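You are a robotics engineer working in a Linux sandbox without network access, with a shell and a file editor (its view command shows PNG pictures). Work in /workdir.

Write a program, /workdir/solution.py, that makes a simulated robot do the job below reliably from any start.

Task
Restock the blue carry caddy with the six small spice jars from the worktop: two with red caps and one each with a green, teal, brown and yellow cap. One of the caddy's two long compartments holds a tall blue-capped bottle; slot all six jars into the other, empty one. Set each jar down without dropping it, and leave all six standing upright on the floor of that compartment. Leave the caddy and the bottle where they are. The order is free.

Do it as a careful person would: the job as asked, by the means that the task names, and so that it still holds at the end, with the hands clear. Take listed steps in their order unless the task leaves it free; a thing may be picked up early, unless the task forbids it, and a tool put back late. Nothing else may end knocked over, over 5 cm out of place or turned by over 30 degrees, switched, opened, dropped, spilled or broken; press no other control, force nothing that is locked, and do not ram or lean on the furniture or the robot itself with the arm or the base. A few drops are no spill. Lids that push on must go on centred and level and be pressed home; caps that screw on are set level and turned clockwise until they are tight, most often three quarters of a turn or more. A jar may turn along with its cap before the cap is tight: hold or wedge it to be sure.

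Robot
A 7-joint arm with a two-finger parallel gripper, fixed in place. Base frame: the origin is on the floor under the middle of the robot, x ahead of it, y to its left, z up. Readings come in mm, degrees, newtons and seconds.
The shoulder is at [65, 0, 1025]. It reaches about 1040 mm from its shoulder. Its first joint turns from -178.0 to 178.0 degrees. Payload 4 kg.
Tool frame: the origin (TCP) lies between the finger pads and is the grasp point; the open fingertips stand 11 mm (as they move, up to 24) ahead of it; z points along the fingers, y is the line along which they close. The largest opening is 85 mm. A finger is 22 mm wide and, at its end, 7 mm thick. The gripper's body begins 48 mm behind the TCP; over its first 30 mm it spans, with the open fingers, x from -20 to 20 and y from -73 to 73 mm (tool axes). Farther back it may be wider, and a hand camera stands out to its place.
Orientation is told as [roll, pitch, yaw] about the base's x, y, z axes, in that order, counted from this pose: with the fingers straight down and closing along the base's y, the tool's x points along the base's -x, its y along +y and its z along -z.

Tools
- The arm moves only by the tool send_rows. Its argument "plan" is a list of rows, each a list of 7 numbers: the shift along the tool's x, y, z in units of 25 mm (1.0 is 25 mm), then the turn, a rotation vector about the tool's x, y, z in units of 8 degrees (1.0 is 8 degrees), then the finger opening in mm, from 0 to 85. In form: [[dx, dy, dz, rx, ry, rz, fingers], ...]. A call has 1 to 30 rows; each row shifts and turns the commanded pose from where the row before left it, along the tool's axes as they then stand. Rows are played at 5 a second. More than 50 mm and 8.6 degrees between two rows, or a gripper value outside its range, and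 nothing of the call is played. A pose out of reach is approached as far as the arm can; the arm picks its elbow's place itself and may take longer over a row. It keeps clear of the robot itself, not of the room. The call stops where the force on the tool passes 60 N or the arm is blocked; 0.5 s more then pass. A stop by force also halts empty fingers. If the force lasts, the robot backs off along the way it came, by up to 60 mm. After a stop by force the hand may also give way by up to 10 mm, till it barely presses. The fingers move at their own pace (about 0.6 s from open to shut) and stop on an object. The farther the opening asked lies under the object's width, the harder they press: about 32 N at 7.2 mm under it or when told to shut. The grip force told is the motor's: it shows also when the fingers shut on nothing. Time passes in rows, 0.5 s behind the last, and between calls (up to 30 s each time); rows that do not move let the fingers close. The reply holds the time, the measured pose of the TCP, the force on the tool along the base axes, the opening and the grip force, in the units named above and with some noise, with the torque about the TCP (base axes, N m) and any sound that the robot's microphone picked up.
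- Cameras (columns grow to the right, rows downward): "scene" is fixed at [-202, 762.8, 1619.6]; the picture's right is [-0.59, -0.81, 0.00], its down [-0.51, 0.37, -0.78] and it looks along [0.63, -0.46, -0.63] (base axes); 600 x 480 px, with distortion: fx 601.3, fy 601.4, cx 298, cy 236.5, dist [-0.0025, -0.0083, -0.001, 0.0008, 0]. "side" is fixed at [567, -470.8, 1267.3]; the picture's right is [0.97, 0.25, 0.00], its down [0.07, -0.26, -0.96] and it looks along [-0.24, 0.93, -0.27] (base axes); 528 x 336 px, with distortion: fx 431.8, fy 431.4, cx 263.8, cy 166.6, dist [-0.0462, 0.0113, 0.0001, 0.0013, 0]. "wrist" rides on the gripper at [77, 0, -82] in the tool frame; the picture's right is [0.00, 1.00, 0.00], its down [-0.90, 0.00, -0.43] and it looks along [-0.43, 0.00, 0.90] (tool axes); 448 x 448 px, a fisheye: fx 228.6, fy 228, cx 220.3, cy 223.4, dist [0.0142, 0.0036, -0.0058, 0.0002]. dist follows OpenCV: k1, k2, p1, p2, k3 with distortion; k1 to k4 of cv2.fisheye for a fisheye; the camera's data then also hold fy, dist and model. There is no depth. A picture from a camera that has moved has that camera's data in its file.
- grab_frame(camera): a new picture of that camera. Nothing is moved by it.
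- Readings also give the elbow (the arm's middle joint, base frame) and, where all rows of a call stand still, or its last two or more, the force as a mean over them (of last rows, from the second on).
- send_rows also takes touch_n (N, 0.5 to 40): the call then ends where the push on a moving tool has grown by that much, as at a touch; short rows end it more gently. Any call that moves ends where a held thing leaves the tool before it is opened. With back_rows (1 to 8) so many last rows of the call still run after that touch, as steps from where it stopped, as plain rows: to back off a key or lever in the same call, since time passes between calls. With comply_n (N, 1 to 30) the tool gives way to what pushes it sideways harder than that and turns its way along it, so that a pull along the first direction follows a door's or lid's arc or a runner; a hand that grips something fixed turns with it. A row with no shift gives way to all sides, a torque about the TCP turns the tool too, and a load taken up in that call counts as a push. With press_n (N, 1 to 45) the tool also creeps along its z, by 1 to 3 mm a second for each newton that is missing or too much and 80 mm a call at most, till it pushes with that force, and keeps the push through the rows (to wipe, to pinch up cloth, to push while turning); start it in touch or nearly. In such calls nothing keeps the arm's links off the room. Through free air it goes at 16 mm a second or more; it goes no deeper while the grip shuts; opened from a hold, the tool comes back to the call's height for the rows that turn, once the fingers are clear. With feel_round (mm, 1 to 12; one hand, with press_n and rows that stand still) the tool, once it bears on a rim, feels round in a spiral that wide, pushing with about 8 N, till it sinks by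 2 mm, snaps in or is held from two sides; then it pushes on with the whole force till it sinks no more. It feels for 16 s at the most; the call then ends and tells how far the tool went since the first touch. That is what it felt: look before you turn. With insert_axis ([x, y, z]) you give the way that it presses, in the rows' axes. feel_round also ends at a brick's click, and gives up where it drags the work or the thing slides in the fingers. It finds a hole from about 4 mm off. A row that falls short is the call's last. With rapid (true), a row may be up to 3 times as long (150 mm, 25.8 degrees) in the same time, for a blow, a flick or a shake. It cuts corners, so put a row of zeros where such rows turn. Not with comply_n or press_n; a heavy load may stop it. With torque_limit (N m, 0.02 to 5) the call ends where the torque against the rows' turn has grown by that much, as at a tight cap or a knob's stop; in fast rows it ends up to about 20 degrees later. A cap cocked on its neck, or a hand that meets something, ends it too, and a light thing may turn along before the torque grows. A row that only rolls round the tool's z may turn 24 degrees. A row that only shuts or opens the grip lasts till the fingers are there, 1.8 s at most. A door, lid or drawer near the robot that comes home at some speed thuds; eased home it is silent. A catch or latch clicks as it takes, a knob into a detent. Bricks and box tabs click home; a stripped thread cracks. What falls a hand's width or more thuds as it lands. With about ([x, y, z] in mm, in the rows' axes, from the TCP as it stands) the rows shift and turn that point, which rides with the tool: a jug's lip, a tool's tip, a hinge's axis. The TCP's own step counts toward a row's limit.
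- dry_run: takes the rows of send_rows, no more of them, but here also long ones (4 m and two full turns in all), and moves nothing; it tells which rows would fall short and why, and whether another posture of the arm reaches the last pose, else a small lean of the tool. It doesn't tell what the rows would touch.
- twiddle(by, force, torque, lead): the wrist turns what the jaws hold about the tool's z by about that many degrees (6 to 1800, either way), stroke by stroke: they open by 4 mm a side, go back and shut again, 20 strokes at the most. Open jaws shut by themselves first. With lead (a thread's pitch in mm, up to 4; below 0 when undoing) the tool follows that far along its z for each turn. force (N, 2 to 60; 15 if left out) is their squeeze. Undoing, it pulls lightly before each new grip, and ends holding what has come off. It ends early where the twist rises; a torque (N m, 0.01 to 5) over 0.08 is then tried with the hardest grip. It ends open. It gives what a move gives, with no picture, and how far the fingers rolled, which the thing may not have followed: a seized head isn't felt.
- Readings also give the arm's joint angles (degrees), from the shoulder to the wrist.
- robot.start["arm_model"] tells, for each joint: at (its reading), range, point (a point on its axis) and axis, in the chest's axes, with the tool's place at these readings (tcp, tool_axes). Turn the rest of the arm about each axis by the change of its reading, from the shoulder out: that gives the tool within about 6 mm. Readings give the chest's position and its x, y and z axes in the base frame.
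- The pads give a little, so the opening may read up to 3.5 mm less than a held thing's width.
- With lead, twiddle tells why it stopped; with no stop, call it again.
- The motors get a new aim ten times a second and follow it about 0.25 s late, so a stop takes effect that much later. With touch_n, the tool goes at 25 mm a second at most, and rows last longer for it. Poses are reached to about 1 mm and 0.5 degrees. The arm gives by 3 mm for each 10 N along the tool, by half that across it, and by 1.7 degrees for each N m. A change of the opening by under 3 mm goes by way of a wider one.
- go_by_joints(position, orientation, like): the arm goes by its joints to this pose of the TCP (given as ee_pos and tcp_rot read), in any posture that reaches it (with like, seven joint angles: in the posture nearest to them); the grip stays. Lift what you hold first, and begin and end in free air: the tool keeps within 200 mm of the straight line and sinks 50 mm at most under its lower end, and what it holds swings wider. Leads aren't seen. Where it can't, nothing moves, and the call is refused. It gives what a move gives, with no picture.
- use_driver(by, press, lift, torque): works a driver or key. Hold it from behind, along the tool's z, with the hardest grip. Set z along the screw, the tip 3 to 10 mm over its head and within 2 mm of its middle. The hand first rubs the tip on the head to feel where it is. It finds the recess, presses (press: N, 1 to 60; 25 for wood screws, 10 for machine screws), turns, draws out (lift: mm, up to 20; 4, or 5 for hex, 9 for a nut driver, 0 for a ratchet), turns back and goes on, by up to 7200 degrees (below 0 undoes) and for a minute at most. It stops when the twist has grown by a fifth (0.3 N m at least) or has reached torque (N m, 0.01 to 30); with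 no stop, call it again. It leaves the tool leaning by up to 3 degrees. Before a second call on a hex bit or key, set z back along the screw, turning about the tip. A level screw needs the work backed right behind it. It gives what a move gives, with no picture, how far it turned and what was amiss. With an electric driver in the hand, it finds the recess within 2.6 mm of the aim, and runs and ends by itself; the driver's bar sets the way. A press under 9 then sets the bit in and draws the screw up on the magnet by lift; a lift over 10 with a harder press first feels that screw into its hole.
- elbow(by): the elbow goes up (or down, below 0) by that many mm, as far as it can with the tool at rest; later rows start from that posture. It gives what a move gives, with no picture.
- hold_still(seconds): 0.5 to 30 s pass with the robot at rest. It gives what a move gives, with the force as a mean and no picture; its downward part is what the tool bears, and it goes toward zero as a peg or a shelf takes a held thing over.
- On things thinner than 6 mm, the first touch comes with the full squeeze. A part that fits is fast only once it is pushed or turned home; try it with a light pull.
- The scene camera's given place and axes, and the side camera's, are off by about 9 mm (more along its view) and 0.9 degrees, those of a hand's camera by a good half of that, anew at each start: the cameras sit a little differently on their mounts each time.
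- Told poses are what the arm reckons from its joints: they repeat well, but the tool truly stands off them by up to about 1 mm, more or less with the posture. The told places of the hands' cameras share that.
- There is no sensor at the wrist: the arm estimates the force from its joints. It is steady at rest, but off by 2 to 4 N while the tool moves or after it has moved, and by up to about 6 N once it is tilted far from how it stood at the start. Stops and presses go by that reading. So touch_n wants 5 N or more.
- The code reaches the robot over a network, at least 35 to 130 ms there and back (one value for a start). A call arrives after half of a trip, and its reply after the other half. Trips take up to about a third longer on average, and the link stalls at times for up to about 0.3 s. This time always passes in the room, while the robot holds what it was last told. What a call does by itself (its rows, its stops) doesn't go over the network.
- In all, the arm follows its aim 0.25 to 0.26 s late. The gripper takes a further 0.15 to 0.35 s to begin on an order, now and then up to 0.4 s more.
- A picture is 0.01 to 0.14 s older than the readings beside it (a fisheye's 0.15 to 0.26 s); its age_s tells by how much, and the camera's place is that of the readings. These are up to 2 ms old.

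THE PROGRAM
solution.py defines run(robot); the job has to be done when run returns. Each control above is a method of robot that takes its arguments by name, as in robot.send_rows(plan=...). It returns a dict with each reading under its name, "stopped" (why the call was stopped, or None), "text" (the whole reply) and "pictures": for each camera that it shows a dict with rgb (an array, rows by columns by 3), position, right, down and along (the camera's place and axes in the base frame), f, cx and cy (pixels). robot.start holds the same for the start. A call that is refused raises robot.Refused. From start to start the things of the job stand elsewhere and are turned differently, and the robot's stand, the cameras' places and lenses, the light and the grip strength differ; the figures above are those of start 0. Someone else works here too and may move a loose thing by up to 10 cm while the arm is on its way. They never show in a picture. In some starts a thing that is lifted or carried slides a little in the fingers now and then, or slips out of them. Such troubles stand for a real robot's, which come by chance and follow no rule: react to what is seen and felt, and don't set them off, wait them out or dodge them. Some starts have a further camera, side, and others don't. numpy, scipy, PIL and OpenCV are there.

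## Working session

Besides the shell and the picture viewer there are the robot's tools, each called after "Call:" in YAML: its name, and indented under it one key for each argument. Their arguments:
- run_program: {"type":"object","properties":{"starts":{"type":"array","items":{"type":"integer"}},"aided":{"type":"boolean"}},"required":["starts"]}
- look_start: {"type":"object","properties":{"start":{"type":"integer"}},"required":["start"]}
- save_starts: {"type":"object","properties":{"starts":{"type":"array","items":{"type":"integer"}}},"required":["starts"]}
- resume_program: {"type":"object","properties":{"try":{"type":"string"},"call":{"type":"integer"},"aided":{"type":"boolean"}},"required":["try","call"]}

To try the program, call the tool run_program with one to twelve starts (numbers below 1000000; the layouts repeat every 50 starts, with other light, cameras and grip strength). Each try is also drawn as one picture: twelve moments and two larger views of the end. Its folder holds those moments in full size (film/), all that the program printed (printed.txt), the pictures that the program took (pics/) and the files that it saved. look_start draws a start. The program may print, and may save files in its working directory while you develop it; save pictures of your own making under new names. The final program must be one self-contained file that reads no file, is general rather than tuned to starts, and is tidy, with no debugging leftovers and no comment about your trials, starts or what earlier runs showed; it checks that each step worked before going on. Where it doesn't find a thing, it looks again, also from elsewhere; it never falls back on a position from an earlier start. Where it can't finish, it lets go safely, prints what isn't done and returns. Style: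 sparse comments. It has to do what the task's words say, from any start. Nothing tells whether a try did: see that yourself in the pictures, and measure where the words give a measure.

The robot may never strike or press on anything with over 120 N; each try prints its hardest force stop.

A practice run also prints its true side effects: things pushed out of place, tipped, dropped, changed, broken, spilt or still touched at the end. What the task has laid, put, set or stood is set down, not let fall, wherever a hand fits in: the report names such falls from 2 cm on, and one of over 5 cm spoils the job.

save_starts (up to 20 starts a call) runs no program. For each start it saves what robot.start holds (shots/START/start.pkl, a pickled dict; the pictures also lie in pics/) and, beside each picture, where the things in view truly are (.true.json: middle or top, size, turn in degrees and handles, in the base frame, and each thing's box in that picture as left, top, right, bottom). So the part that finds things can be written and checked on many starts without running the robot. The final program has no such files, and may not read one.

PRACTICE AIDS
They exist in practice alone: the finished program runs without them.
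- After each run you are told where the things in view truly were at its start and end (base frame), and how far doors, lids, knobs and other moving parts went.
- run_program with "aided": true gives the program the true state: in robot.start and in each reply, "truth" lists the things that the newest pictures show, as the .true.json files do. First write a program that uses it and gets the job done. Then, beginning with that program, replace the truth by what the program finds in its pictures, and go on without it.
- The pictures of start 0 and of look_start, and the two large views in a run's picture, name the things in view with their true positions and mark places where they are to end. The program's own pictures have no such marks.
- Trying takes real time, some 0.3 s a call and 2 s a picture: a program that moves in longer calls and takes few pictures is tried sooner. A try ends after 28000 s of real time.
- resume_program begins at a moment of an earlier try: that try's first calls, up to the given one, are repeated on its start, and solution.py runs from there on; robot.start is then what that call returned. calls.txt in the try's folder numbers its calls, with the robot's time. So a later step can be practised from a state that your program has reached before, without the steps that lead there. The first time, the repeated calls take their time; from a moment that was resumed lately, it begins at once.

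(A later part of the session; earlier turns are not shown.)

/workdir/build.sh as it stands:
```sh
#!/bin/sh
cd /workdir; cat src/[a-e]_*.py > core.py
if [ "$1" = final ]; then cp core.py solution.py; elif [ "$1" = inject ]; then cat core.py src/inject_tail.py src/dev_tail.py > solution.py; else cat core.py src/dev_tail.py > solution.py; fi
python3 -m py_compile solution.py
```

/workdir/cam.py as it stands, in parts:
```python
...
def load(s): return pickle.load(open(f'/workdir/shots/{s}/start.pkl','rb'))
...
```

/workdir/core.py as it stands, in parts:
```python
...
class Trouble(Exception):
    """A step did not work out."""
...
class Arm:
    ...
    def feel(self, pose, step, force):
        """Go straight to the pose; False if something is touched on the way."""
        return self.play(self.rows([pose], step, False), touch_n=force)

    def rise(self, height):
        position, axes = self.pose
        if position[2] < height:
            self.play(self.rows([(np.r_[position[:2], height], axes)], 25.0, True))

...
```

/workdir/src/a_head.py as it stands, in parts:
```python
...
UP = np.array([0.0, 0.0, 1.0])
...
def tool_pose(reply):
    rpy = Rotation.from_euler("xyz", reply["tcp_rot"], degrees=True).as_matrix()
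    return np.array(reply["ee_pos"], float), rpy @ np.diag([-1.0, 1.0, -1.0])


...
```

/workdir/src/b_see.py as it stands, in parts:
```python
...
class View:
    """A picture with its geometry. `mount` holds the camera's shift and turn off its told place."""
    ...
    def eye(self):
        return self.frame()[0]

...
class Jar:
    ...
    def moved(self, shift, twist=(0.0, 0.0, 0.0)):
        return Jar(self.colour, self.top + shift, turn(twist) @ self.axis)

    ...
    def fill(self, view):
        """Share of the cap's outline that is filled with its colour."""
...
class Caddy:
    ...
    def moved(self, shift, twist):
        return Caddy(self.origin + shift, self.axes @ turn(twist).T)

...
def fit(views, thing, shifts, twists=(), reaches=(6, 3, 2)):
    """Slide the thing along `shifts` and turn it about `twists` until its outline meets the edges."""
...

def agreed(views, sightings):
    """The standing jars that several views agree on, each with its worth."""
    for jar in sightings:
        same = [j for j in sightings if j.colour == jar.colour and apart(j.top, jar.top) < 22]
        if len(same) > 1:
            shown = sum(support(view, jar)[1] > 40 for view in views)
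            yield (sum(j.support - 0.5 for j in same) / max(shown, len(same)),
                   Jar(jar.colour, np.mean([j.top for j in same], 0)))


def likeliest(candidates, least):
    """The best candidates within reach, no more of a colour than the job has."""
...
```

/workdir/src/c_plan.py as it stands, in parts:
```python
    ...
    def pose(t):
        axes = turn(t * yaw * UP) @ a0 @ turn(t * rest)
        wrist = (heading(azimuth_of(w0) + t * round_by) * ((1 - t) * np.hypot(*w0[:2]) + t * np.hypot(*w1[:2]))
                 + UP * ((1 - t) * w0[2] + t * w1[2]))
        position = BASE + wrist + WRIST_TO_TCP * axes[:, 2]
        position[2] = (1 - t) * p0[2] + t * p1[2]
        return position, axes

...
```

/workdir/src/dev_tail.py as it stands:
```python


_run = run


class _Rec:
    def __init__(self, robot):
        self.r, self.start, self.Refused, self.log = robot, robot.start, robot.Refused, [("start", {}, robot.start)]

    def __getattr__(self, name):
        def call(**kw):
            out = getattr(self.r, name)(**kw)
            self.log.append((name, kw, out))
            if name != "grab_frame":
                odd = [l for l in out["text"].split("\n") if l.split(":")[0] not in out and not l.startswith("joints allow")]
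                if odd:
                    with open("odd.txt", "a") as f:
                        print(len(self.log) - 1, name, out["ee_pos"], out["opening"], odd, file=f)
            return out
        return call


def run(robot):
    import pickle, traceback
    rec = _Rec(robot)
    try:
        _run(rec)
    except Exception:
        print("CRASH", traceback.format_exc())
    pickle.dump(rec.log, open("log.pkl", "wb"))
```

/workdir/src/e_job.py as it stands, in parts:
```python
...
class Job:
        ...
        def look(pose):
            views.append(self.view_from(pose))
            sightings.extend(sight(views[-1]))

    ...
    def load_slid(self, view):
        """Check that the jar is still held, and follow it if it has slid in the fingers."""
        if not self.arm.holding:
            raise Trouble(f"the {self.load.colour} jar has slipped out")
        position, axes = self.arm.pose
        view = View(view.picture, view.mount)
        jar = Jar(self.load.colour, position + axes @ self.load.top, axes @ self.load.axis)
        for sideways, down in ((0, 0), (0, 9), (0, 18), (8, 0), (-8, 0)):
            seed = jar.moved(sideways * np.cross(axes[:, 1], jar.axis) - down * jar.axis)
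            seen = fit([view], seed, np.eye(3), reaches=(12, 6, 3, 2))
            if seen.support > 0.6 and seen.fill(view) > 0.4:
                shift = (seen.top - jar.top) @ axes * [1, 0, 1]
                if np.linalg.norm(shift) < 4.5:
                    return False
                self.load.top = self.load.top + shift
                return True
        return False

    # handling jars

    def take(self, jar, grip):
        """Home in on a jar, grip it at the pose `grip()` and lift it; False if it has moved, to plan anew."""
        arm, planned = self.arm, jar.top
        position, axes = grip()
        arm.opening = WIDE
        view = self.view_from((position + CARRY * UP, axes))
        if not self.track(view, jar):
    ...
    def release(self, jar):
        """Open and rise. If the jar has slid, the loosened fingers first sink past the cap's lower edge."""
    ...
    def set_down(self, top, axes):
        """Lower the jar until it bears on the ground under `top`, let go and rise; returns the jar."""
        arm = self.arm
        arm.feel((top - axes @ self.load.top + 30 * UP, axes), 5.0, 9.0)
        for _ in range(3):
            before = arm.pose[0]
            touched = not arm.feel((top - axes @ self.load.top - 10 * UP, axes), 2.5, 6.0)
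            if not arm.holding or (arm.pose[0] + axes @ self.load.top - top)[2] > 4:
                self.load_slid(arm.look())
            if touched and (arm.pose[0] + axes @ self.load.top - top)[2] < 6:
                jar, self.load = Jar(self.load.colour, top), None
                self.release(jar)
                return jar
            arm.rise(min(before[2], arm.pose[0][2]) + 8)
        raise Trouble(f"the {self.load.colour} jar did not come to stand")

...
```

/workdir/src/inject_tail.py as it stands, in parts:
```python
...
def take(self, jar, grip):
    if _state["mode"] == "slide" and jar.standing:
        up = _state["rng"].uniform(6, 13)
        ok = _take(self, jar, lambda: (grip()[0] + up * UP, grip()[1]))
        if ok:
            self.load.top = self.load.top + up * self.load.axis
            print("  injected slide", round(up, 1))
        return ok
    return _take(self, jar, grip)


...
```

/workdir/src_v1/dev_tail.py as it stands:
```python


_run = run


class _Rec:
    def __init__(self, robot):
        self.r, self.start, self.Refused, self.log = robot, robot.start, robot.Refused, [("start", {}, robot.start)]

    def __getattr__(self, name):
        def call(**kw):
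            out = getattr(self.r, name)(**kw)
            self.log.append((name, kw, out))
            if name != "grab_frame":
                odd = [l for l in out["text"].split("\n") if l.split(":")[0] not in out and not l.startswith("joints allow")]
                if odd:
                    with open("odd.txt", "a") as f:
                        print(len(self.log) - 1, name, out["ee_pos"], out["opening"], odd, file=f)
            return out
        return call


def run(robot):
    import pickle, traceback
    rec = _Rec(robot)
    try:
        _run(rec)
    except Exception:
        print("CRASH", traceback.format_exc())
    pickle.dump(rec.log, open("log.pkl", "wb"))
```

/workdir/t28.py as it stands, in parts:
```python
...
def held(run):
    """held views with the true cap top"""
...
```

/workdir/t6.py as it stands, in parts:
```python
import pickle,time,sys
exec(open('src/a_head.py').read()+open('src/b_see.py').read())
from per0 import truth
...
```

View /workdir/v/a.png

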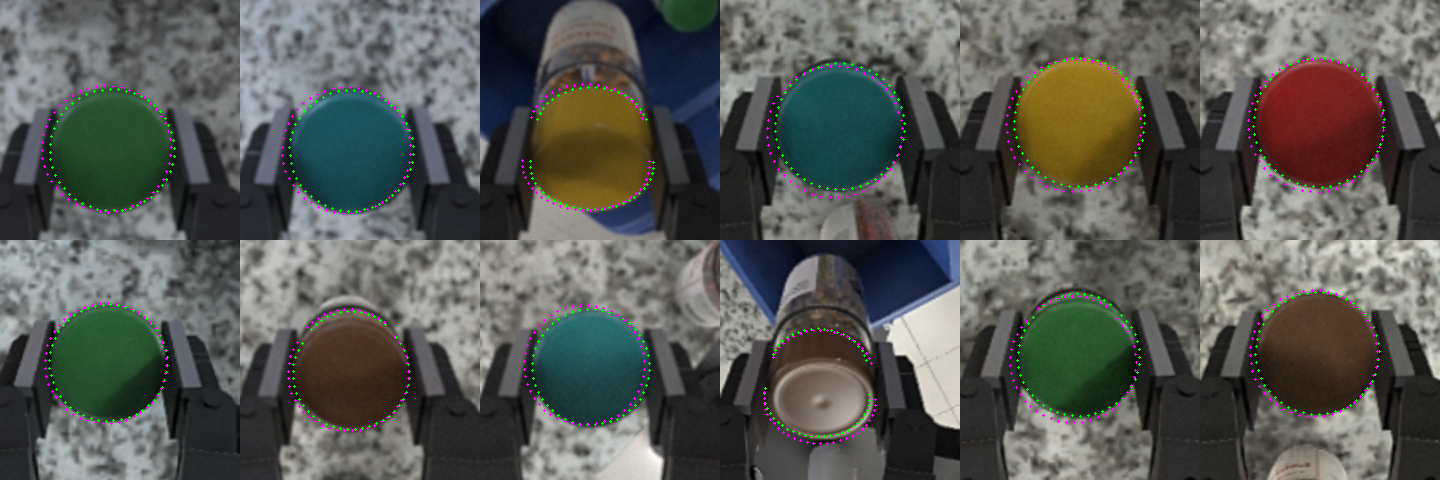

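```bash
cd /workdir && python3 - <<'E'
def sub(f,a,b):
    s=open(f).read(); assert s.count(a)==1,(f,a,s.count(a)); open(f,'w').write(s.replace(a,b))
s=open('src/e_job.py').read()
a=s.index('        for sideways, down in ((0, 0)'); b=s.index('    # handling jars')
s=s[:a]+'''        seen = held_cap(view, jar, axes[:, 1])
        if seen is None or np.linalg.norm((seen.top - jar.top) @ axes * [1, 0, 1]) < 4.5:
            return False
        self.load.top = (seen.top - position) @ axes * [1, 0, 1]
        return True

'''+s[b:]
a=s.index('        for _ in range(3):\n            before'); b=s.index('        raise Trouble(f"the {self.load.colour} jar did not come to stand")')
s=s[:a]+'''        last = np.inf
        for _ in range(3):
            touched = not arm.feel((top - axes @ self.load.top - 16 * UP, axes), 2.5, 6.0)
            height = arm.pose[0][2]
            if not arm.holding or height > (top - axes @ self.load.top)[2] + 4:
                self.load_slid(arm.look())
            allowed = 20 if abs(height - last) < 1.5 else 6  # an early touch that repeats: the jar has slid
            if touched and height < (top - axes @ self.load.top)[2] + allowed:
                jar, self.load = Jar(self.load.colour, top), None
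                self.release(jar)
                return jar
            last = height
            arm.rise(height + 8)
'''+s[b:]
open('src/e_job.py','w').write(s)
sub('src/b_see.py','''def agreed(views, sightings):
''','''def held_cap(view, jar, closing):
    """Where a held jar's cap shows, or None. A slide straight down is the likeliest."""
    sideways, reaches = np.cross(closing, jar.axis), (12, 6, 3, 2)
    down = [fit([view], jar.moved(-d * jar.axis), [jar.axis, closing], reaches=reaches) for d in (0, 9, 18)]
    free = [fit([view], jar.moved(d * sideways - 5 * jar.axis), np.eye(3), reaches=reaches) for d in (-8, 0, 8)]
    best = max(down + free, key=lambda j: j.support + 0.25 * (j in down))
    return best if best.support > 0.4 and best.fill(view) > 0.15 else None


def agreed(views, sightings):
''')
E
./build.sh; cat > t29.py <<'E'
from dv import *
from multiprocessing import Pool
H=pickle.load(open('v/held.pkl','rb'))
CASES=((0,0),(7,0),(14,0),(0,7),(5,-7))
def one(h):
    pic,m,reply,col,top,lean=h
    u=View(pic,m);p,a=tool_pose(reply);out=[]
    x=np.cross(a[:,1],UP)
    for off,side in CASES:
        jar=Jar(col,top+off*UP+side*x)
        s=held_cap(u,jar,a[:,1])
        est=jar.top if s is None or np.linalg.norm((s.top-jar.top)@a*[1,0,1])<4.5 else s.top
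        out.append((s is None,abs((est-top)@x),(est-top)[2]))
    return out
if __name__=='__main__':
    R=np.array(Pool(2).map(one,H[::2]))
    for k,c in enumerate(CASES):
        print(c,'miss',R[:,k,0].sum(),'lateral',np.percentile(R[:,k,1],[50,90,99,100]).round(1),'vertical',np.percentile(R[:,k,2],[0,5,50,95,100]).round(1))
E
time python3 t29.py
```

```text
(0, 0) miss 0.0 lateral [0.  0.  0.  0.7] vertical [-6.  0.  0.  0.  0.]
(7, 0) miss 0.0 lateral [0.  1.5 2.6 2.8] vertical [-5.1 -4.  -1.3  1.2  7. ]
(14, 0) miss 0.0 lateral [0.  1.4 2.6 2.8] vertical [-6.  -4.  -1.2  1.2  3.9]
(0, 7) miss 2.0 lateral [0.7 7.  7.  7. ] vertical [-17.9 -10.1  -1.7   0.6   2.1]
(5, -7) miss 2.0 lateral [0.7 1.8 7.  7. ] vertical [-5.9 -3.6 -1.6  1.3  5. ]
real	0m46.113s
user	1m29.244s
sys	0m0.295s
```

```bash
cd /workdir && for b in 0.08 0.15; do sed -i -E "s/j.support \+ [0-9.]+ \* \(j in down\)/j.support + $b * (j in down)/" src/b_see.py; ./build.sh; echo $b; python3 t29.py; done
```

```text
0.08
(0, 0) miss 0.0 lateral [0.  0.  0.9 4.7] vertical [-5.7  0.   0.   0.   0. ]
(7, 0) miss 0.0 lateral [0.6 1.8 3.4 4.7] vertical [-5.9 -3.6 -1.5  0.7  2.1]
(14, 0) miss 0.0 lateral [0.6 1.8 3.  4.7] vertical [-5.9 -3.6 -1.5  0.7  2.1]
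(0, 7) miss 0.0 lateral [0.7 1.8 7.  7. ] vertical [-16.1  -3.8  -1.6   0.7   2.1]
(5, -7) miss 0.0 lateral [0.7 1.8 3.4 4.7] vertical [-5.9 -3.6 -1.6  0.7  2.1]
0.15
(0, 0) miss 0.0 lateral [0.  0.  0.1 4.7] vertical [-5.7  0.   0.   0.   0. ]
(7, 0) miss 0.0 lateral [0.  1.7 2.9 4.7] vertical [-5.7 -3.7 -1.3  0.9  7. ]
(14, 0) miss 0.0 lateral [0.  1.7 2.7 4.7] vertical [-5.7 -3.7 -1.3  0.9  3.9]
(0, 7) miss 0.0 lateral [0.7 2.  7.  7. ] vertical [-16.1  -5.5  -1.7   0.7   2.1]
(5, -7) miss 0.0 lateral [0.7 1.8 3.4 4.7] vertical [-5.9 -3.6 -1.6  0.7  2.1]
```

```bash
cd /workdir && sed -i -E "s/j.support \+ [0-9.]+ \* \(j in down\)/j.support + 0.1 * (j in down)/" src/b_see.py && sed -i 's/self.load.top - 16 \* UP/self.load.top - 22 * UP/' src/e_job.py && sed -i 's/uniform(6, 13)/uniform(5, 16)/' src/inject_tail.py && ./build.sh inject
```

```text
(no output)
```

Call:
run_program:
  starts: [868617,132,134,138,139,102,106,113,121,127]
  aided: true

```text
start 868617: the program ran to its end; ended at 305 s after 156 calls; force stops 0; side effects: none; picture: runs/022_start868617/film.png
truly, at the start (base frame, mm): spice jar middle [467.0, 287.0, 960.0], turned 31.0 degrees; spice jar middle [533.0, 372.0, 960.0], turned -87.0 degrees; spice jar middle [337.0, 575.0, 960.0], turned 76.0 degrees; spice jar middle [348.0, 308.0, 960.0], turned -122.0 degrees; spice jar middle [305.0, 450.0, 960.0], turned 136.0 degrees; spice jar middle [463.0, 466.0, 960.0], turned -176.0 degrees; lid middle [305.0, 450.0, 1004.0], turned 136.0 degrees; lid middle [348.0, 308.0, 1004.0], turned -122.0 degrees; lid middle [337.0, 575.0, 1004.0], turned 76.0 degrees; lid middle [467.0, 287.0, 1004.0], turned 31.0 degrees; lid middle [463.0, 466.0, 1004.0], turned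 -176.0 degrees; lid middle [533.0, 372.0, 1004.0], turned -87.0 degrees
truly, at the end (base frame, mm): spice jar middle [594.0, 179.0, 964.0], turned -105.0 degrees; spice jar middle [658.0, 186.0, 964.0], turned -161.0 degrees; spice jar middle [691.0, 243.0, 964.0], turned 10.0 degrees; spice jar middle [540.0, 127.0, 964.0], turned -154.0 degrees; spice jar middle [596.0, 127.0, 964.0], turned -23.0 degrees; spice jar middle [738.0, 282.0, 964.0], turned 128.0 degrees; lid middle [727.0, 122.0, 1141.0], turned -45.0 degrees; lid middle [658.0, 186.0, 1008.0], turned -161.0 degrees; lid middle [596.0, 127.0, 1008.0], turned -23.0 degrees; lid middle [594.0, 179.0, 1008.0], turned -105.0 degrees; vinegar bottle middle [727.0, 122.0, 1030.0], turned -45.0 degrees; lid middle [691.0, 243.0, 1008.0], turned 10.0 degrees; lid middle [540.0, 127.0, 1008.0], turned -154.0 degrees; carry caddy middle [686.0, 163.0, 1015.0], turned 45.0 degrees; lid middle [738.0, 282.0, 1008.0], turned 128.0 degrees; grind nut of the pepper mill middle [606.0, 394.0, 941.0], turned to 135.0 degrees (shut 0.0, open 270.0)
truly, parts that move: grind nut of the pepper mill turns from 0 (shut) to 270 (open) degrees: 135 at the start, 135 to 135 on the way, 135 at the end; head of the pepper mill turns from 0 (shut) to 360 (open) degrees: -0 at the start, -0 to -0 on the way, -0 at the end; base unit drawer slides from 0 (shut) to 475 (open) mm: 0 at the start, 0 to 0 on the way, 0 at the end
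  survey @ 17 placed 0 [] 6
INJECT {0: 'moved', 2: 'slide', 5: 'drop_lift'}
the yellow jar has slipped out; looking again
  survey @ 98 placed 3 [] 3
  survey @ 157 placed 6 [] 0
All six jars stand in the caddy.

start 132: the program ran to its end; ended at 542 s after 250 calls; force stops 0; side effects: none; picture: runs/022_start132/film.png
truly, at the start (base frame, mm): spice jar middle [438.0, 264.0, 960.0], turned 101.0 degrees; spice jar middle [346.0, 390.0, 960.0], turned 145.0 degrees; spice jar middle [465.0, 406.0, 960.0], turned 36.0 degrees; spice jar middle [353.0, 296.0, 960.0], turned -166.0 degrees; spice jar middle [136.0, 491.0, 960.0], turned -91.0 degrees; spice jar middle [251.0, 670.0, 960.0], turned -38.0 degrees; lid middle [353.0, 296.0, 1004.0], turned -166.0 degrees; lid middle [438.0, 264.0, 1004.0], turned 101.0 degrees; lid middle [346.0, 390.0, 1004.0], turned 145.0 degrees; lid middle [465.0, 406.0, 1004.0], turned 36.0 degrees; lid middle [136.0, 491.0, 1004.0], turned -91.0 degrees; grind nut of the pepper mill middle [606.0, 394.0, 941.0], turned to 135.0 degrees (shut 0.0, open 270.0); head of the pepper mill middle [629.0, 418.0, 941.0], turned to -0.0 degrees (shut 0.0, open 360.0); carry caddy middle [686.0, 163.0, 1015.0], turned 45.0 degrees; lid middle [727.0, 122.0, 1141.0], turned -45.0 degrees; vinegar bottle middle [727.0, 122.0, 1030.0], turned -45.0 degrees
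truly, at the end (base frame, mm): spice jar middle [601.0, 125.0, 964.0], turned -40.0 degrees; spice jar middle [549.0, 132.0, 964.0], turned 9.0 degrees; spice jar middle [691.0, 242.0, 964.0], turned -8.0 degrees; spice jar middle [601.0, 176.0, 964.0], turned 17.0 degrees; spice jar middle [659.0, 188.0, 964.0], turned 100.0 degrees; spice jar middle [739.0, 283.0, 964.0], turned -120.0 degrees; lid middle [727.0, 122.0, 1141.0], turned -45.0 degrees; lid middle [659.0, 188.0, 1008.0], turned 100.0 degrees; lid middle [601.0, 176.0, 1008.0], turned 17.0 degrees; lid middle [601.0, 125.0, 1008.0], turned -40.0 degrees; lid middle [691.0, 242.0, 1008.0], turned -8.0 degrees; vinegar bottle middle [727.0, 122.0, 1030.0], turned -45.0 degrees; lid middle [549.0, 132.0, 1008.0], turned 9.0 degrees; carry caddy middle [686.0, 163.0, 1015.0], turned 45.0 degrees; lid middle [739.0, 283.0, 1008.0], turned -120.0 degrees; grind nut of the pepper mill middle [606.0, 394.0, 941.0], turned to 135.0 degrees (shut 0.0, open 270.0)
truly, parts that move: grind nut of the pepper mill turns from 0 (shut) to 270 (open) degrees: 135 at the start, 135 to 135 on the way, 135 at the end; head of the pepper mill turns from 0 (shut) to 360 (open) degrees: -0 at the start, -0 to -0 on the way, -0 at the end; base unit drawer slides from 0 (shut) to 475 (open) mm: 0 at the start, 0 to 0 on the way, 0 at the end; top base unit drawer slides from 0 (shut) to 475 (open) mm: 0 at the start, 0 to 0 on the way, 0 at the end; second top base unit drawer slides from 0 (shut) to 475 (open) mm: 0 at the start, 0 to 0 on the way, 0 at the end
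  survey @ 17 placed 0 [] 6
INJECT {1: 'topple', 5: 'topple', 6: 'caddy'}
the teal jar has slipped out; looking again
  survey @ 84 placed 1 [('teal', [501, 340, 931], -59)] 5
the green jar has slipped out; looking again
  survey @ 177 placed 3 [('green', [409, 345, 931], -32)] 3
  survey @ 251 placed 6 [] 0
All six jars stand in the caddy.

start 134: the program ran to its end; ended at 843 s after 421 calls; force stops 0; side effects: spice tipped; spice was dropped, not set down; picture: runs/022_start134/film.png
truly, at the start (base frame, mm): spice jar middle [334.0, 216.0, 960.0], turned 28.0 degrees; spice jar middle [504.0, 302.0, 960.0], turned -171.0 degrees; spice jar middle [191.0, 467.0, 960.0], turned -127.0 degrees; spice jar middle [409.0, 255.0, 960.0], turned -22.0 degrees; spice jar middle [302.0, 535.0, 960.0], turned 101.0 degrees; spice jar middle [134.0, 396.0, 960.0], turned -107.0 degrees; lid middle [334.0, 216.0, 1004.0], turned 28.0 degrees; lid middle [409.0, 255.0, 1004.0], turned -22.0 degrees; lid middle [134.0, 396.0, 1004.0], turned -107.0 degrees; lid middle [191.0, 467.0, 1004.0], turned -128.0 degrees; lid middle [504.0, 302.0, 1004.0], turned -172.0 degrees; lid middle [302.0, 535.0, 1004.0], turned 101.0 degrees; grind nut of the pepper mill middle [535.0, 394.0, 941.0], turned to 135.0 degrees (shut 0.0, open 270.0); head of the pepper mill middle [559.0, 417.0, 941.0], turned to -0.0 degrees (shut 0.0, open 360.0); carry caddy middle [615.0, 163.0, 1015.0], turned 45.0 degrees; lid middle [657.0, 121.0, 1141.0], turned -45.0 degrees
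truly, at the end (base frame, mm): spice jar middle [334.0, 216.0, 960.0], turned 28.0 degrees; caddy top [574.0, 204.0, 914.0], turned 45.0 degrees; spice jar middle [479.0, 368.0, 932.0], turned -146.0 degrees; spice jar middle [191.0, 467.0, 960.0], turned -127.0 degrees; spice jar middle [409.0, 255.0, 960.0], turned -22.0 degrees; spice jar middle [667.0, 280.0, 964.0], turned 23.0 degrees; spice jar middle [134.0, 396.0, 960.0], turned -107.0 degrees; lid middle [191.0, 467.0, 1004.0], turned -128.0 degrees; lid middle [134.0, 396.0, 1004.0], turned -107.0 degrees; glass mixing bowl middle [502.0, 643.0, 963.0], turned -45.0 degrees; lid middle [454.0, 405.0, 932.0], turned -146.0 degrees; lid middle [409.0, 255.0, 1004.0], turned -22.0 degrees; lid middle [334.0, 216.0, 1004.0], turned 28.0 degrees
truly, parts that move: grind nut of the pepper mill turns from 0 (shut) to 270 (open) degrees: 135 at the start, 135 to 135 on the way, 135 at the end; head of the pepper mill turns from 0 (shut) to 360 (open) degrees: -0 at the start, -0 to -0 on the way, -0 at the end
  survey @ 17 placed 0 [] 6
INJECT {1: 'drop_swing', 4: 'caddy', 6: 'topple'}
the green jar has slipped out; looking again
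the arm fell short; looking again
the arm fell short; looking again
the arm fell short; looking again
the arm fell short; looking again
the arm fell short; looking again
the arm fell short; looking again
the arm fell short; looking again
the arm fell short; looking again
the arm fell short; looking again
the arm fell short; looking again
the arm fell short; looking again
Not done: the jars with these caps are not in the caddy: red, red, green, teal, brown.

start 138: the program ran to its end; ended at 753 s after 378 calls; force stops 0; side effects: spice tipped; spice was dropped, not set down; picture: runs/022_start138/film.png
truly, at the start (base frame, mm): spice jar middle [459.0, 339.0, 960.0], turned 169.0 degrees; spice jar middle [307.0, 398.0, 960.0], turned -146.0 degrees; spice jar middle [260.0, 539.0, 960.0], turned -165.0 degrees; spice jar middle [578.0, 371.0, 960.0], turned -147.0 degrees; spice jar middle [162.0, 568.0, 960.0], turned 177.0 degrees; spice jar middle [398.0, 459.0, 960.0], turned -92.0 degrees; lid middle [459.0, 339.0, 1004.0], turned 169.0 degrees; lid middle [578.0, 371.0, 1004.0], turned -147.0 degrees; lid middle [307.0, 398.0, 1004.0], turned -146.0 degrees; lid middle [398.0, 459.0, 1004.0], turned -92.0 degrees; carry caddy middle [686.0, 234.0, 1015.0], turned 45.0 degrees; lid middle [727.0, 192.0, 1141.0], turned -45.0 degrees; vinegar bottle middle [727.0, 192.0, 1030.0], turned -45.0 degrees; grind nut of the pepper mill middle [606.0, 465.0, 941.0], turned to 135.0 degrees (shut 0.0, open 270.0); head of the pepper mill middle [629.0, 488.0, 941.0], turned to -0.0 degrees (shut 0.0, open 360.0); lid middle [260.0, 539.0, 1004.0], turned -165.0 degrees
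truly, at the end (base frame, mm): spice jar middle [459.0, 339.0, 960.0], turned 169.0 degrees; caddy top [644.0, 275.0, 914.0], turned 45.0 degrees; spice jar middle [307.0, 398.0, 960.0], turned -146.0 degrees; spice jar middle [260.0, 539.0, 960.0], turned -165.0 degrees; spice jar middle [737.0, 352.0, 964.0], turned -125.0 degrees; spice jar middle [220.0, 611.0, 932.0], turned 126.0 degrees; spice jar middle [398.0, 459.0, 960.0], turned -92.0 degrees; lid middle [260.0, 539.0, 1004.0], turned -165.0 degrees; lid middle [398.0, 459.0, 1004.0], turned -92.0 degrees; lid middle [307.0, 398.0, 1004.0], turned -146.0 degrees; lid middle [256.0, 637.0, 932.0], turned 126.0 degrees; lid middle [459.0, 339.0, 1004.0], turned 169.0 degrees; glass mixing bowl middle [572.0, 714.0, 963.0], turned -45.0 degrees; grind nut of the pepper mill middle [606.0, 465.0, 941.0], turned to 135.0 degrees (shut 0.0, open 270.0); head of the pepper mill middle [629.0, 488.0, 941.0], turned to -0.0 degrees (shut 0.0, open 360.0); base unit drawer middle [415.0, 556.0, 780.0], slid to 0.0 (shut 0.0, open 475.0)
truly, parts that move: grind nut of the pepper mill turns from 0 (shut) to 270 (open) degrees: 135 at the start, 135 to 135 on the way, 135 at the end; head of the pepper mill turns from 0 (shut) to 360 (open) degrees: -0 at the start, -0 to -0 on the way, -0 at the end; base unit drawer slides from 0 (shut) to 475 (open) mm: 0 at the start, 0 to 0 on the way, 0 at the end
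  survey @ 17 placed 0 [] 6
INJECT {1: 'drop_lift', 2: 'topple', 6: 'slide'}
the yellow jar has slipped out; looking again
the arm fell short; looking again
the arm fell short; looking again
the arm fell short; looking again
the arm fell short; looking again
the arm fell short; looking again
the arm fell short; looking again
the arm fell short; looking again
the arm fell short; looking again
the arm fell short; looking again
the arm fell short; looking again
the arm fell short; looking again
Not done: the jars with these caps are not in the caddy: red, red, green, teal, yellow.

start 139: the program ran to its end; ended at 1006 s after 488 calls; force stops 0; side effects: spice tipped; picture: runs/022_start139/film.png
truly, at the start (base frame, mm): spice jar middle [509.0, 251.0, 960.0], turned -171.0 degrees; spice jar middle [610.0, 370.0, 960.0], turned 11.0 degrees; spice jar middle [321.0, 447.0, 960.0], turned -56.0 degrees; spice jar middle [455.0, 377.0, 960.0], turned -65.0 degrees; spice jar middle [187.0, 575.0, 960.0], turned -92.0 degrees; spice jar middle [349.0, 607.0, 960.0], turned 149.0 degrees; lid middle [509.0, 251.0, 1004.0], turned -171.0 degrees; lid middle [763.0, 157.0, 1141.0], turned -45.0 degrees; carry caddy middle [721.0, 198.0, 1015.0], turned 45.0 degrees; vinegar bottle middle [763.0, 157.0, 1030.0], turned -45.0 degrees; lid middle [455.0, 377.0, 1004.0], turned -65.0 degrees; lid middle [610.0, 370.0, 1004.0], turned 11.0 degrees; lid middle [321.0, 447.0, 1004.0], turned -56.0 degrees
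truly, at the end (base frame, mm): spice jar middle [509.0, 251.0, 960.0], turned -171.0 degrees; spice jar middle [725.0, 279.0, 964.0], turned 7.0 degrees; spice jar middle [321.0, 447.0, 960.0], turned -56.0 degrees; spice jar middle [452.0, 392.0, 932.0], turned 16.0 degrees; spice jar middle [693.0, 225.0, 964.0], turned 158.0 degrees; spice jar middle [773.0, 319.0, 964.0], turned 78.0 degrees; lid middle [321.0, 447.0, 1004.0], turned -56.0 degrees; lid middle [440.0, 435.0, 932.0], turned 16.0 degrees; lid middle [509.0, 251.0, 1004.0], turned -171.0 degrees; grind nut of the pepper mill middle [641.0, 430.0, 941.0], turned to 135.0 degrees (shut 0.0, open 270.0); head of the pepper mill middle [665.0, 453.0, 941.0], turned to -0.0 degrees (shut 0.0, open 360.0); glass mixing bowl middle [608.0, 679.0, 963.0], turned -45.0 degrees; lid middle [725.0, 279.0, 1008.0], turned 7.0 degrees; lid middle [693.0, 225.0, 1008.0], turned 158.0 degrees; lid middle [773.0, 319.0, 1008.0], turned 78.0 degrees; pepper mill middle [765.0, 554.0, 941.0], turned -45.0 degrees
truly, parts that move: grind nut of the pepper mill turns from 0 (shut) to 270 (open) degrees: 135 at the start, 135 to 135 on the way, 135 at the end; head of the pepper mill turns from 0 (shut) to 360 (open) degrees: -0 at the start, -0 to -0 on the way, -0 at the end; base unit drawer slides from 0 (shut) to 475 (open) mm: 0 at the start, 0 to 0 on the way, 0 at the end
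  survey @ 17 placed 0 [] 6
INJECT {1: 'caddy', 3: 'topple', 6: 'moved'}
the brown jar has slipped out; looking again
the arm fell short; looking again
the arm fell short; looking again
the arm fell short; looking again
the arm fell short; looking again
the arm fell short; looking again
the arm fell short; looking again
the arm fell short; looking again
the arm fell short; looking again
the arm fell short; looking again
the arm fell short; looking again
the arm fell short; looking again
Not done: the jars with these caps are not in the caddy: red, teal, brown.

start 102: the program ran to its end; ended at 958 s after 478 calls; force stops 0; side effects: spice tipped; spice was dropped, not set down; picture: runs/022_start102/film.png
truly, at the start (base frame, mm): spice jar middle [462.0, -16.0, 960.0], turned 99.0 degrees; spice jar middle [547.0, -48.0, 960.0], turned -42.0 degrees; spice jar middle [593.0, 333.0, 960.0], turned -175.0 degrees; spice jar middle [375.0, 152.0, 960.0], turned -65.0 degrees; spice jar middle [434.0, 327.0, 960.0], turned -159.0 degrees; spice jar middle [605.0, 418.0, 960.0], turned 166.0 degrees; lid middle [434.0, 327.0, 1004.0], turned -159.0 degrees; lid middle [375.0, 152.0, 1004.0], turned -65.0 degrees; lid middle [593.0, 333.0, 1004.0], turned -175.0 degrees; lid middle [605.0, 418.0, 1004.0], turned 166.0 degrees
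truly, at the end (base frame, mm): spice jar middle [497.0, -94.0, 932.0], turned 16.0 degrees; caddy top [550.0, -212.0, 914.0], turned 0.0 degrees; spice jar middle [462.0, -233.0, 964.0], turned -74.0 degrees; spice jar middle [613.0, -216.0, 964.0], turned 101.0 degrees; spice jar middle [375.0, 152.0, 960.0], turned -65.0 degrees; spice jar middle [551.0, -233.0, 964.0], turned 29.0 degrees; spice jar middle [673.0, -223.0, 964.0], turned 41.0 degrees; lid middle [613.0, -216.0, 1008.0], turned 101.0 degrees; lid middle [673.0, -223.0, 1008.0], turned 41.0 degrees; lid middle [550.0, -329.0, 1141.0], turned -90.0 degrees; lid middle [551.0, -233.0, 1008.0], turned 29.0 degrees; lid middle [462.0, -233.0, 1008.0], turned -74.0 degrees; grind nut of the pepper mill middle [657.0, -50.0, 941.0], turned to 135.0 degrees (shut 0.0, open 270.0); carry caddy middle [550.0, -270.0, 1015.0], turned 0.0 degrees; head of the pepper mill middle [690.0, -50.0, 941.0], turned to -0.0 degrees (shut 0.0, open 360.0); vinegar bottle middle [550.0, -329.0, 1030.0], turned -90.0 degrees
truly, parts that move: grind nut of the pepper mill turns from 0 (shut) to 270 (open) degrees: 135 at the start, 135 to 135 on the way, 135 at the end; head of the pepper mill turns from 0 (shut) to 360 (open) degrees: -0 at the start, -0 to -0 on the way, -0 at the end; base unit drawer slides from 0 (shut) to 475 (open) mm: 0 at the start, 0 to 0 on the way, 0 at the end; top base unit drawer slides from 0 (shut) to 475 (open) mm: 0 at the start, 0 to 0 on the way, 0 at the end
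  survey @ 17 placed 0 [] 6
INJECT {3: 'moved', 4: 'slide', 5: 'drop_swing'}
  injected slide 8.5
the red jar has slipped out; looking again
the arm fell short; looking again
the arm fell short; looking again
the arm fell short; looking again
the arm fell short; looking again
the arm fell short; looking again
the arm fell short; looking again
the arm fell short; looking again
the arm fell short; looking again
the arm fell short; looking again
the arm fell short; looking again
the arm fell short; looking again
Not done: the jars with these caps are not in the caddy: red, brown.

start 106: the program ran to its end; ended at 1175 s after 530 calls; force stops 0; side effects: spice tipped; spice tipped; spice was dropped, not set down; picture: runs/022_start106/film.png
truly, at the start (base frame, mm): spice jar middle [329.0, 295.0, 960.0], turned -72.0 degrees; spice jar middle [373.0, 477.0, 960.0], turned -163.0 degrees; spice jar middle [295.0, 384.0, 960.0], turned -107.0 degrees; spice jar middle [228.0, 344.0, 960.0], turned -173.0 degrees; spice jar middle [225.0, 607.0, 960.0], turned -169.0 degrees; spice jar middle [163.0, 477.0, 960.0], turned 113.0 degrees; lid middle [228.0, 344.0, 1004.0], turned -173.0 degrees; lid middle [295.0, 384.0, 1004.0], turned -107.0 degrees; lid middle [163.0, 477.0, 1004.0], turned 113.0 degrees; lid middle [329.0, 295.0, 1004.0], turned -72.0 degrees; lid middle [373.0, 477.0, 1004.0], turned -163.0 degrees; lid middle [225.0, 607.0, 1004.0], turned -169.0 degrees; grind nut of the pepper mill middle [500.0, 429.0, 941.0], turned to 135.0 degrees (shut 0.0, open 270.0); head of the pepper mill middle [523.0, 453.0, 941.0], turned to -0.0 degrees (shut 0.0, open 360.0)
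truly, at the end (base frame, mm): spice jar middle [298.0, 231.0, 932.0], turned -133.0 degrees; spice jar middle [586.0, 279.0, 964.0], turned 138.0 degrees; spice jar middle [491.0, 162.0, 964.0], turned 88.0 degrees; spice jar middle [349.0, 364.0, 932.0], turned 142.0 degrees; spice jar middle [632.0, 317.0, 964.0], turned 100.0 degrees; spice jar middle [552.0, 223.0, 964.0], turned -53.0 degrees; lid middle [376.0, 400.0, 932.0], turned 142.0 degrees; glass mixing bowl middle [467.0, 679.0, 963.0], turned -45.0 degrees; grind nut of the pepper mill middle [500.0, 429.0, 941.0], turned to 135.0 degrees (shut 0.0, open 270.0); head of the pepper mill middle [523.0, 453.0, 941.0], turned to -0.0 degrees (shut 0.0, open 360.0); pepper mill middle [624.0, 553.0, 941.0], turned -45.0 degrees; lid middle [586.0, 279.0, 1008.0], turned 138.0 degrees; lid middle [632.0, 317.0, 1008.0], turned 100.0 degrees; lid middle [552.0, 223.0, 1008.0], turned -53.0 degrees; lid middle [331.0, 201.0, 932.0], turned -133.0 degrees; base unit drawer middle [309.0, 521.0, 780.0], slid to 0.0 (shut 0.0, open 475.0)
truly, parts that move: grind nut of the pepper mill turns from 0 (shut) to 270 (open) degrees: 135 at the start, 135 to 135 on the way, 135 at the end; head of the pepper mill turns from 0 (shut) to 360 (open) degrees: -0 at the start, -0 to -0 on the way, -0 at the end; base unit drawer slides from 0 (shut) to 475 (open) mm: 0 at the start, 0 to 0 on the way, 0 at the end
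  survey @ 17 placed 0 [] 6
INJECT {1: 'topple', 4: 'topple', 5: 'drop_swing'}
the red jar has slipped out; looking again
  survey @ 135 placed 4 [('red', [384, 245, 932], -44)] 2
the brown jar has slipped out; looking again
the arm fell short; looking again
the arm fell short; looking again
the arm fell short; looking again
the arm fell short; looking again
the arm fell short; looking again
the arm fell short; looking again
the arm fell short; looking again
the arm fell short; looking again
the arm fell short; looking again
the arm fell short; looking again
Not done: the jars with these caps are not in the caddy: red, brown.

start 113: the program ran to its end; ended at 247 s after 130 calls; force stops 0; side effects: none; picture: runs/022_start113/film.png
truly, at the start (base frame, mm): spice jar middle [551.0, 282.0, 960.0], turned -60.0 degrees; spice jar middle [488.0, 400.0, 960.0], turned 60.0 degrees; spice jar middle [372.0, 620.0, 960.0], turned 83.0 degrees; spice jar middle [491.0, 509.0, 960.0], turned 152.0 degrees; spice jar middle [258.0, 605.0, 960.0], turned -159.0 degrees; spice jar middle [327.0, 499.0, 960.0], turned 128.0 degrees; lid middle [327.0, 499.0, 1004.0], turned 128.0 degrees; lid middle [258.0, 605.0, 1004.0], turned -159.0 degrees; lid middle [488.0, 400.0, 1004.0], turned 60.0 degrees; lid middle [372.0, 620.0, 1004.0], turned 83.0 degrees; lid middle [491.0, 509.0, 1004.0], turned 152.0 degrees; lid middle [551.0, 282.0, 1004.0], turned -60.0 degrees
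truly, at the end (base frame, mm): spice jar middle [630.0, 218.0, 964.0], turned -77.0 degrees; spice jar middle [633.0, 166.0, 964.0], turned -27.0 degrees; spice jar middle [774.0, 317.0, 964.0], turned 36.0 degrees; spice jar middle [726.0, 279.0, 964.0], turned 103.0 degrees; spice jar middle [694.0, 224.0, 964.0], turned 96.0 degrees; spice jar middle [577.0, 165.0, 964.0], turned 77.0 degrees; lid middle [763.0, 157.0, 1141.0], turned -45.0 degrees; lid middle [633.0, 166.0, 1008.0], turned -27.0 degrees; lid middle [630.0, 218.0, 1008.0], turned -77.0 degrees; lid middle [577.0, 165.0, 1008.0], turned 77.0 degrees; lid middle [694.0, 224.0, 1008.0], turned 96.0 degrees; vinegar bottle middle [763.0, 157.0, 1030.0], turned -45.0 degrees; lid middle [726.0, 279.0, 1008.0], turned 103.0 degrees; carry caddy middle [721.0, 198.0, 1015.0], turned 45.0 degrees; lid middle [774.0, 317.0, 1008.0], turned 36.0 degrees; grind nut of the pepper mill middle [641.0, 430.0, 941.0], turned to 135.0 degrees (shut 0.0, open 270.0)
truly, parts that move: grind nut of the pepper mill turns from 0 (shut) to 270 (open) degrees: 135 at the start, 135 to 135 on the way, 135 at the end; head of the pepper mill turns from 0 (shut) to 360 (open) degrees: -0 at the start, -0 to -0 on the way, -0 at the end; base unit drawer slides from 0 (shut) to 475 (open) mm: 0 at the start, 0 to 0 on the way, 0 at the end
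  survey @ 19 placed 0 [] 6
INJECT {1: 'topple', 4: 'slide', 6: 'moved'}
  injected slide 5.7
  survey @ 131 placed 6 [] 0
All six jars stand in the caddy.

start 121: the program ran to its end; ended at 270 s after 134 calls; force stops 0; side effects: none; picture: runs/022_start121/film.png
truly, at the start (base frame, mm): spice jar middle [419.0, 237.0, 960.0], turned -140.0 degrees; spice jar middle [294.0, 303.0, 960.0], turned 89.0 degrees; spice jar middle [336.0, 441.0, 960.0], turned 126.0 degrees; spice jar middle [469.0, 429.0, 960.0], turned -112.0 degrees; spice jar middle [219.0, 581.0, 960.0], turned -46.0 degrees; spice jar middle [367.0, 539.0, 960.0], turned 138.0 degrees; lid middle [294.0, 303.0, 1004.0], turned 89.0 degrees; lid middle [419.0, 237.0, 1004.0], turned -140.0 degrees; lid middle [336.0, 441.0, 1004.0], turned 126.0 degrees; lid middle [469.0, 429.0, 1004.0], turned -112.0 degrees; lid middle [367.0, 539.0, 1004.0], turned 138.0 degrees; lid middle [219.0, 581.0, 1004.0], turned -46.0 degrees; grind nut of the pepper mill middle [606.0, 394.0, 941.0], turned to 135.0 degrees (shut 0.0, open 270.0); head of the pepper mill middle [629.0, 418.0, 941.0], turned to -0.0 degrees (shut 0.0, open 360.0)
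truly, at the end (base frame, mm): spice jar middle [594.0, 181.0, 964.0], turned 55.0 degrees; spice jar middle [542.0, 128.0, 964.0], turned 52.0 degrees; spice jar middle [595.0, 127.0, 964.0], turned -23.0 degrees; spice jar middle [658.0, 188.0, 964.0], turned -164.0 degrees; spice jar middle [737.0, 282.0, 964.0], turned -53.0 degrees; spice jar middle [690.0, 244.0, 964.0], turned 76.0 degrees; lid middle [727.0, 122.0, 1141.0], turned -45.0 degrees; lid middle [658.0, 188.0, 1008.0], turned -164.0 degrees; lid middle [595.0, 127.0, 1008.0], turned -23.0 degrees; lid middle [594.0, 181.0, 1008.0], turned 55.0 degrees; vinegar bottle middle [727.0, 122.0, 1030.0], turned -45.0 degrees; lid middle [690.0, 244.0, 1008.0], turned 76.0 degrees; lid middle [542.0, 128.0, 1008.0], turned 52.0 degrees; carry caddy middle [686.0, 163.0, 1015.0], turned 45.0 degrees; lid middle [737.0, 282.0, 1008.0], turned -53.0 degrees; grind nut of the pepper mill middle [606.0, 394.0, 941.0], turned to 135.0 degrees (shut 0.0, open 270.0)
truly, parts that move: grind nut of the pepper mill turns from 0 (shut) to 270 (open) degrees: 135 at the start, 135 to 135 on the way, 135 at the end; head of the pepper mill turns from 0 (shut) to 360 (open) degrees: -0 at the start, -0 to -0 on the way, -0 at the end; base unit drawer slides from 0 (shut) to 475 (open) mm: 0 at the start, 0 to 0 on the way, 0 at the end; second top base unit drawer slides from 0 (shut) to 475 (open) mm: 0 at the start, 0 to 0 on the way, 0 at the end
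  survey @ 17 placed 0 [] 6
INJECT {0: 'moved', 1: 'caddy', 2: 'topple'}
  survey @ 135 placed 6 [] 0
All six jars stand in the caddy.

start 127: the program ran to its end; ended at 900 s after 414 calls; force stops 0; side effects: spice tipped; picture: runs/022_start127/film.png
truly, at the start (base frame, mm): spice jar middle [281.0, 244.0, 960.0], turned 119.0 degrees; caddy top [574.0, 204.0, 914.0], turned 45.0 degrees; spice jar middle [288.0, 433.0, 960.0], turned -148.0 degrees; spice jar middle [397.0, 465.0, 960.0], turned 45.0 degrees; spice jar middle [141.0, 429.0, 960.0], turned 92.0 degrees; spice jar middle [317.0, 325.0, 960.0], turned 45.0 degrees; spice jar middle [144.0, 627.0, 960.0], turned -146.0 degrees; lid middle [141.0, 429.0, 1004.0], turned 91.0 degrees; lid middle [288.0, 433.0, 1004.0], turned -149.0 degrees; lid middle [281.0, 244.0, 1004.0], turned 119.0 degrees; lid middle [317.0, 325.0, 1004.0], turned 45.0 degrees; lid middle [144.0, 627.0, 1004.0], turned -146.0 degrees; lid middle [397.0, 465.0, 1004.0], turned 45.0 degrees; base unit drawer middle [344.0, 486.0, 780.0], slid to 0.0 (shut 0.0, open 475.0)
truly, at the end (base frame, mm): spice jar middle [281.0, 244.0, 960.0], turned 119.0 degrees; caddy top [574.0, 204.0, 914.0], turned 45.0 degrees; spice jar middle [588.0, 189.0, 964.0], turned 65.0 degrees; spice jar middle [620.0, 244.0, 964.0], turned -8.0 degrees; spice jar middle [117.0, 425.0, 932.0], turned -81.0 degrees; spice jar middle [317.0, 325.0, 960.0], turned 45.0 degrees; spice jar middle [667.0, 282.0, 964.0], turned 119.0 degrees; lid middle [317.0, 325.0, 1004.0], turned 45.0 degrees; grind nut of the pepper mill middle [535.0, 394.0, 941.0], turned to 135.0 degrees (shut 0.0, open 270.0); head of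 the pepper mill middle [559.0, 417.0, 941.0], turned to -0.0 degrees (shut 0.0, open 360.0); lid middle [620.0, 244.0, 1008.0], turned -8.0 degrees; lid middle [667.0, 282.0, 1008.0], turned 119.0 degrees; lid middle [588.0, 189.0, 1008.0], turned 65.0 degrees; glass mixing bowl middle [502.0, 643.0, 963.0], turned -45.0 degrees; lid middle [281.0, 244.0, 1004.0], turned 119.0 degrees; pepper mill middle [659.0, 518.0, 941.0], turned -45.0 degrees
truly, parts that move: base unit drawer slides from 0 (shut) to 475 (open) mm: 0 at the start, 0 to 0 on the way, 0 at the end; grind nut of the pepper mill turns from 0 (shut) to 270 (open) degrees: 135 at the start, 135 to 135 on the way, 135 at the end; head of the pepper mill turns from 0 (shut) to 360 (open) degrees: -0 at the start, -0 to -0 on the way, -0 at the end
  survey @ 17 placed 0 [] 6
INJECT {0: 'caddy', 2: 'moved', 6: 'topple'}
there is no room for the hand in the caddy; looking again
  survey @ 42 placed 0 [] 6
the brown jar has slipped out; looking again
the arm fell short; looking again
the arm fell short; looking again
the arm fell short; looking again
the arm fell short; looking again
the arm fell short; looking again
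the arm fell short; looking again
the arm fell short; looking again
the arm fell short; looking again
the arm fell short; looking again
the arm fell short; looking again
Not done: the jars with these caps are not in the caddy: red, brown, yellow.
```

```bash
cd /workdir; cat build.sh; wc -l src/*.py; cat runs/022_start134/odd.txt | head -60; cat runs/022_start134/printed.txt | head -40
```

```text
#!/bin/sh
cd /workdir; cat src/[a-e]_*.py > core.py
if [ "$1" = final ]; then cp core.py solution.py; elif [ "$1" = inject ]; then cat core.py src/inject_tail.py src/dev_tail.py > solution.py; else cat core.py src/dev_tail.py > solution.py; fi
python3 -m py_compile solution.py
  103 src/a_head.py
  395 src/b_see.py
  159 src/c_plan.py
  100 src/d_arm.py
   30 src/dev_tail.py
  415 src/e_job.py
   86 src/inject_tail.py
   19 src/x_common.py
   28 src/x_slide.py
 1335 total
  survey @ 17 placed 0 [] 6
INJECT {1: 'drop_swing', 4: 'caddy', 6: 'topple'}
the green jar has slipped out; looking again
the arm fell short; looking again
the arm fell short; looking again
the arm fell short; looking again
the arm fell short; looking again
the arm fell short; looking again
the arm fell short; looking again
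the arm fell short; looking again
the arm fell short; looking again
the arm fell short; looking again
the arm fell short; looking again
the arm fell short; looking again
Not done: the jars with these caps are not in the caddy: red, red, green, teal, brown.cat: runs/022_start134/odd.txt: No such file or directory
```

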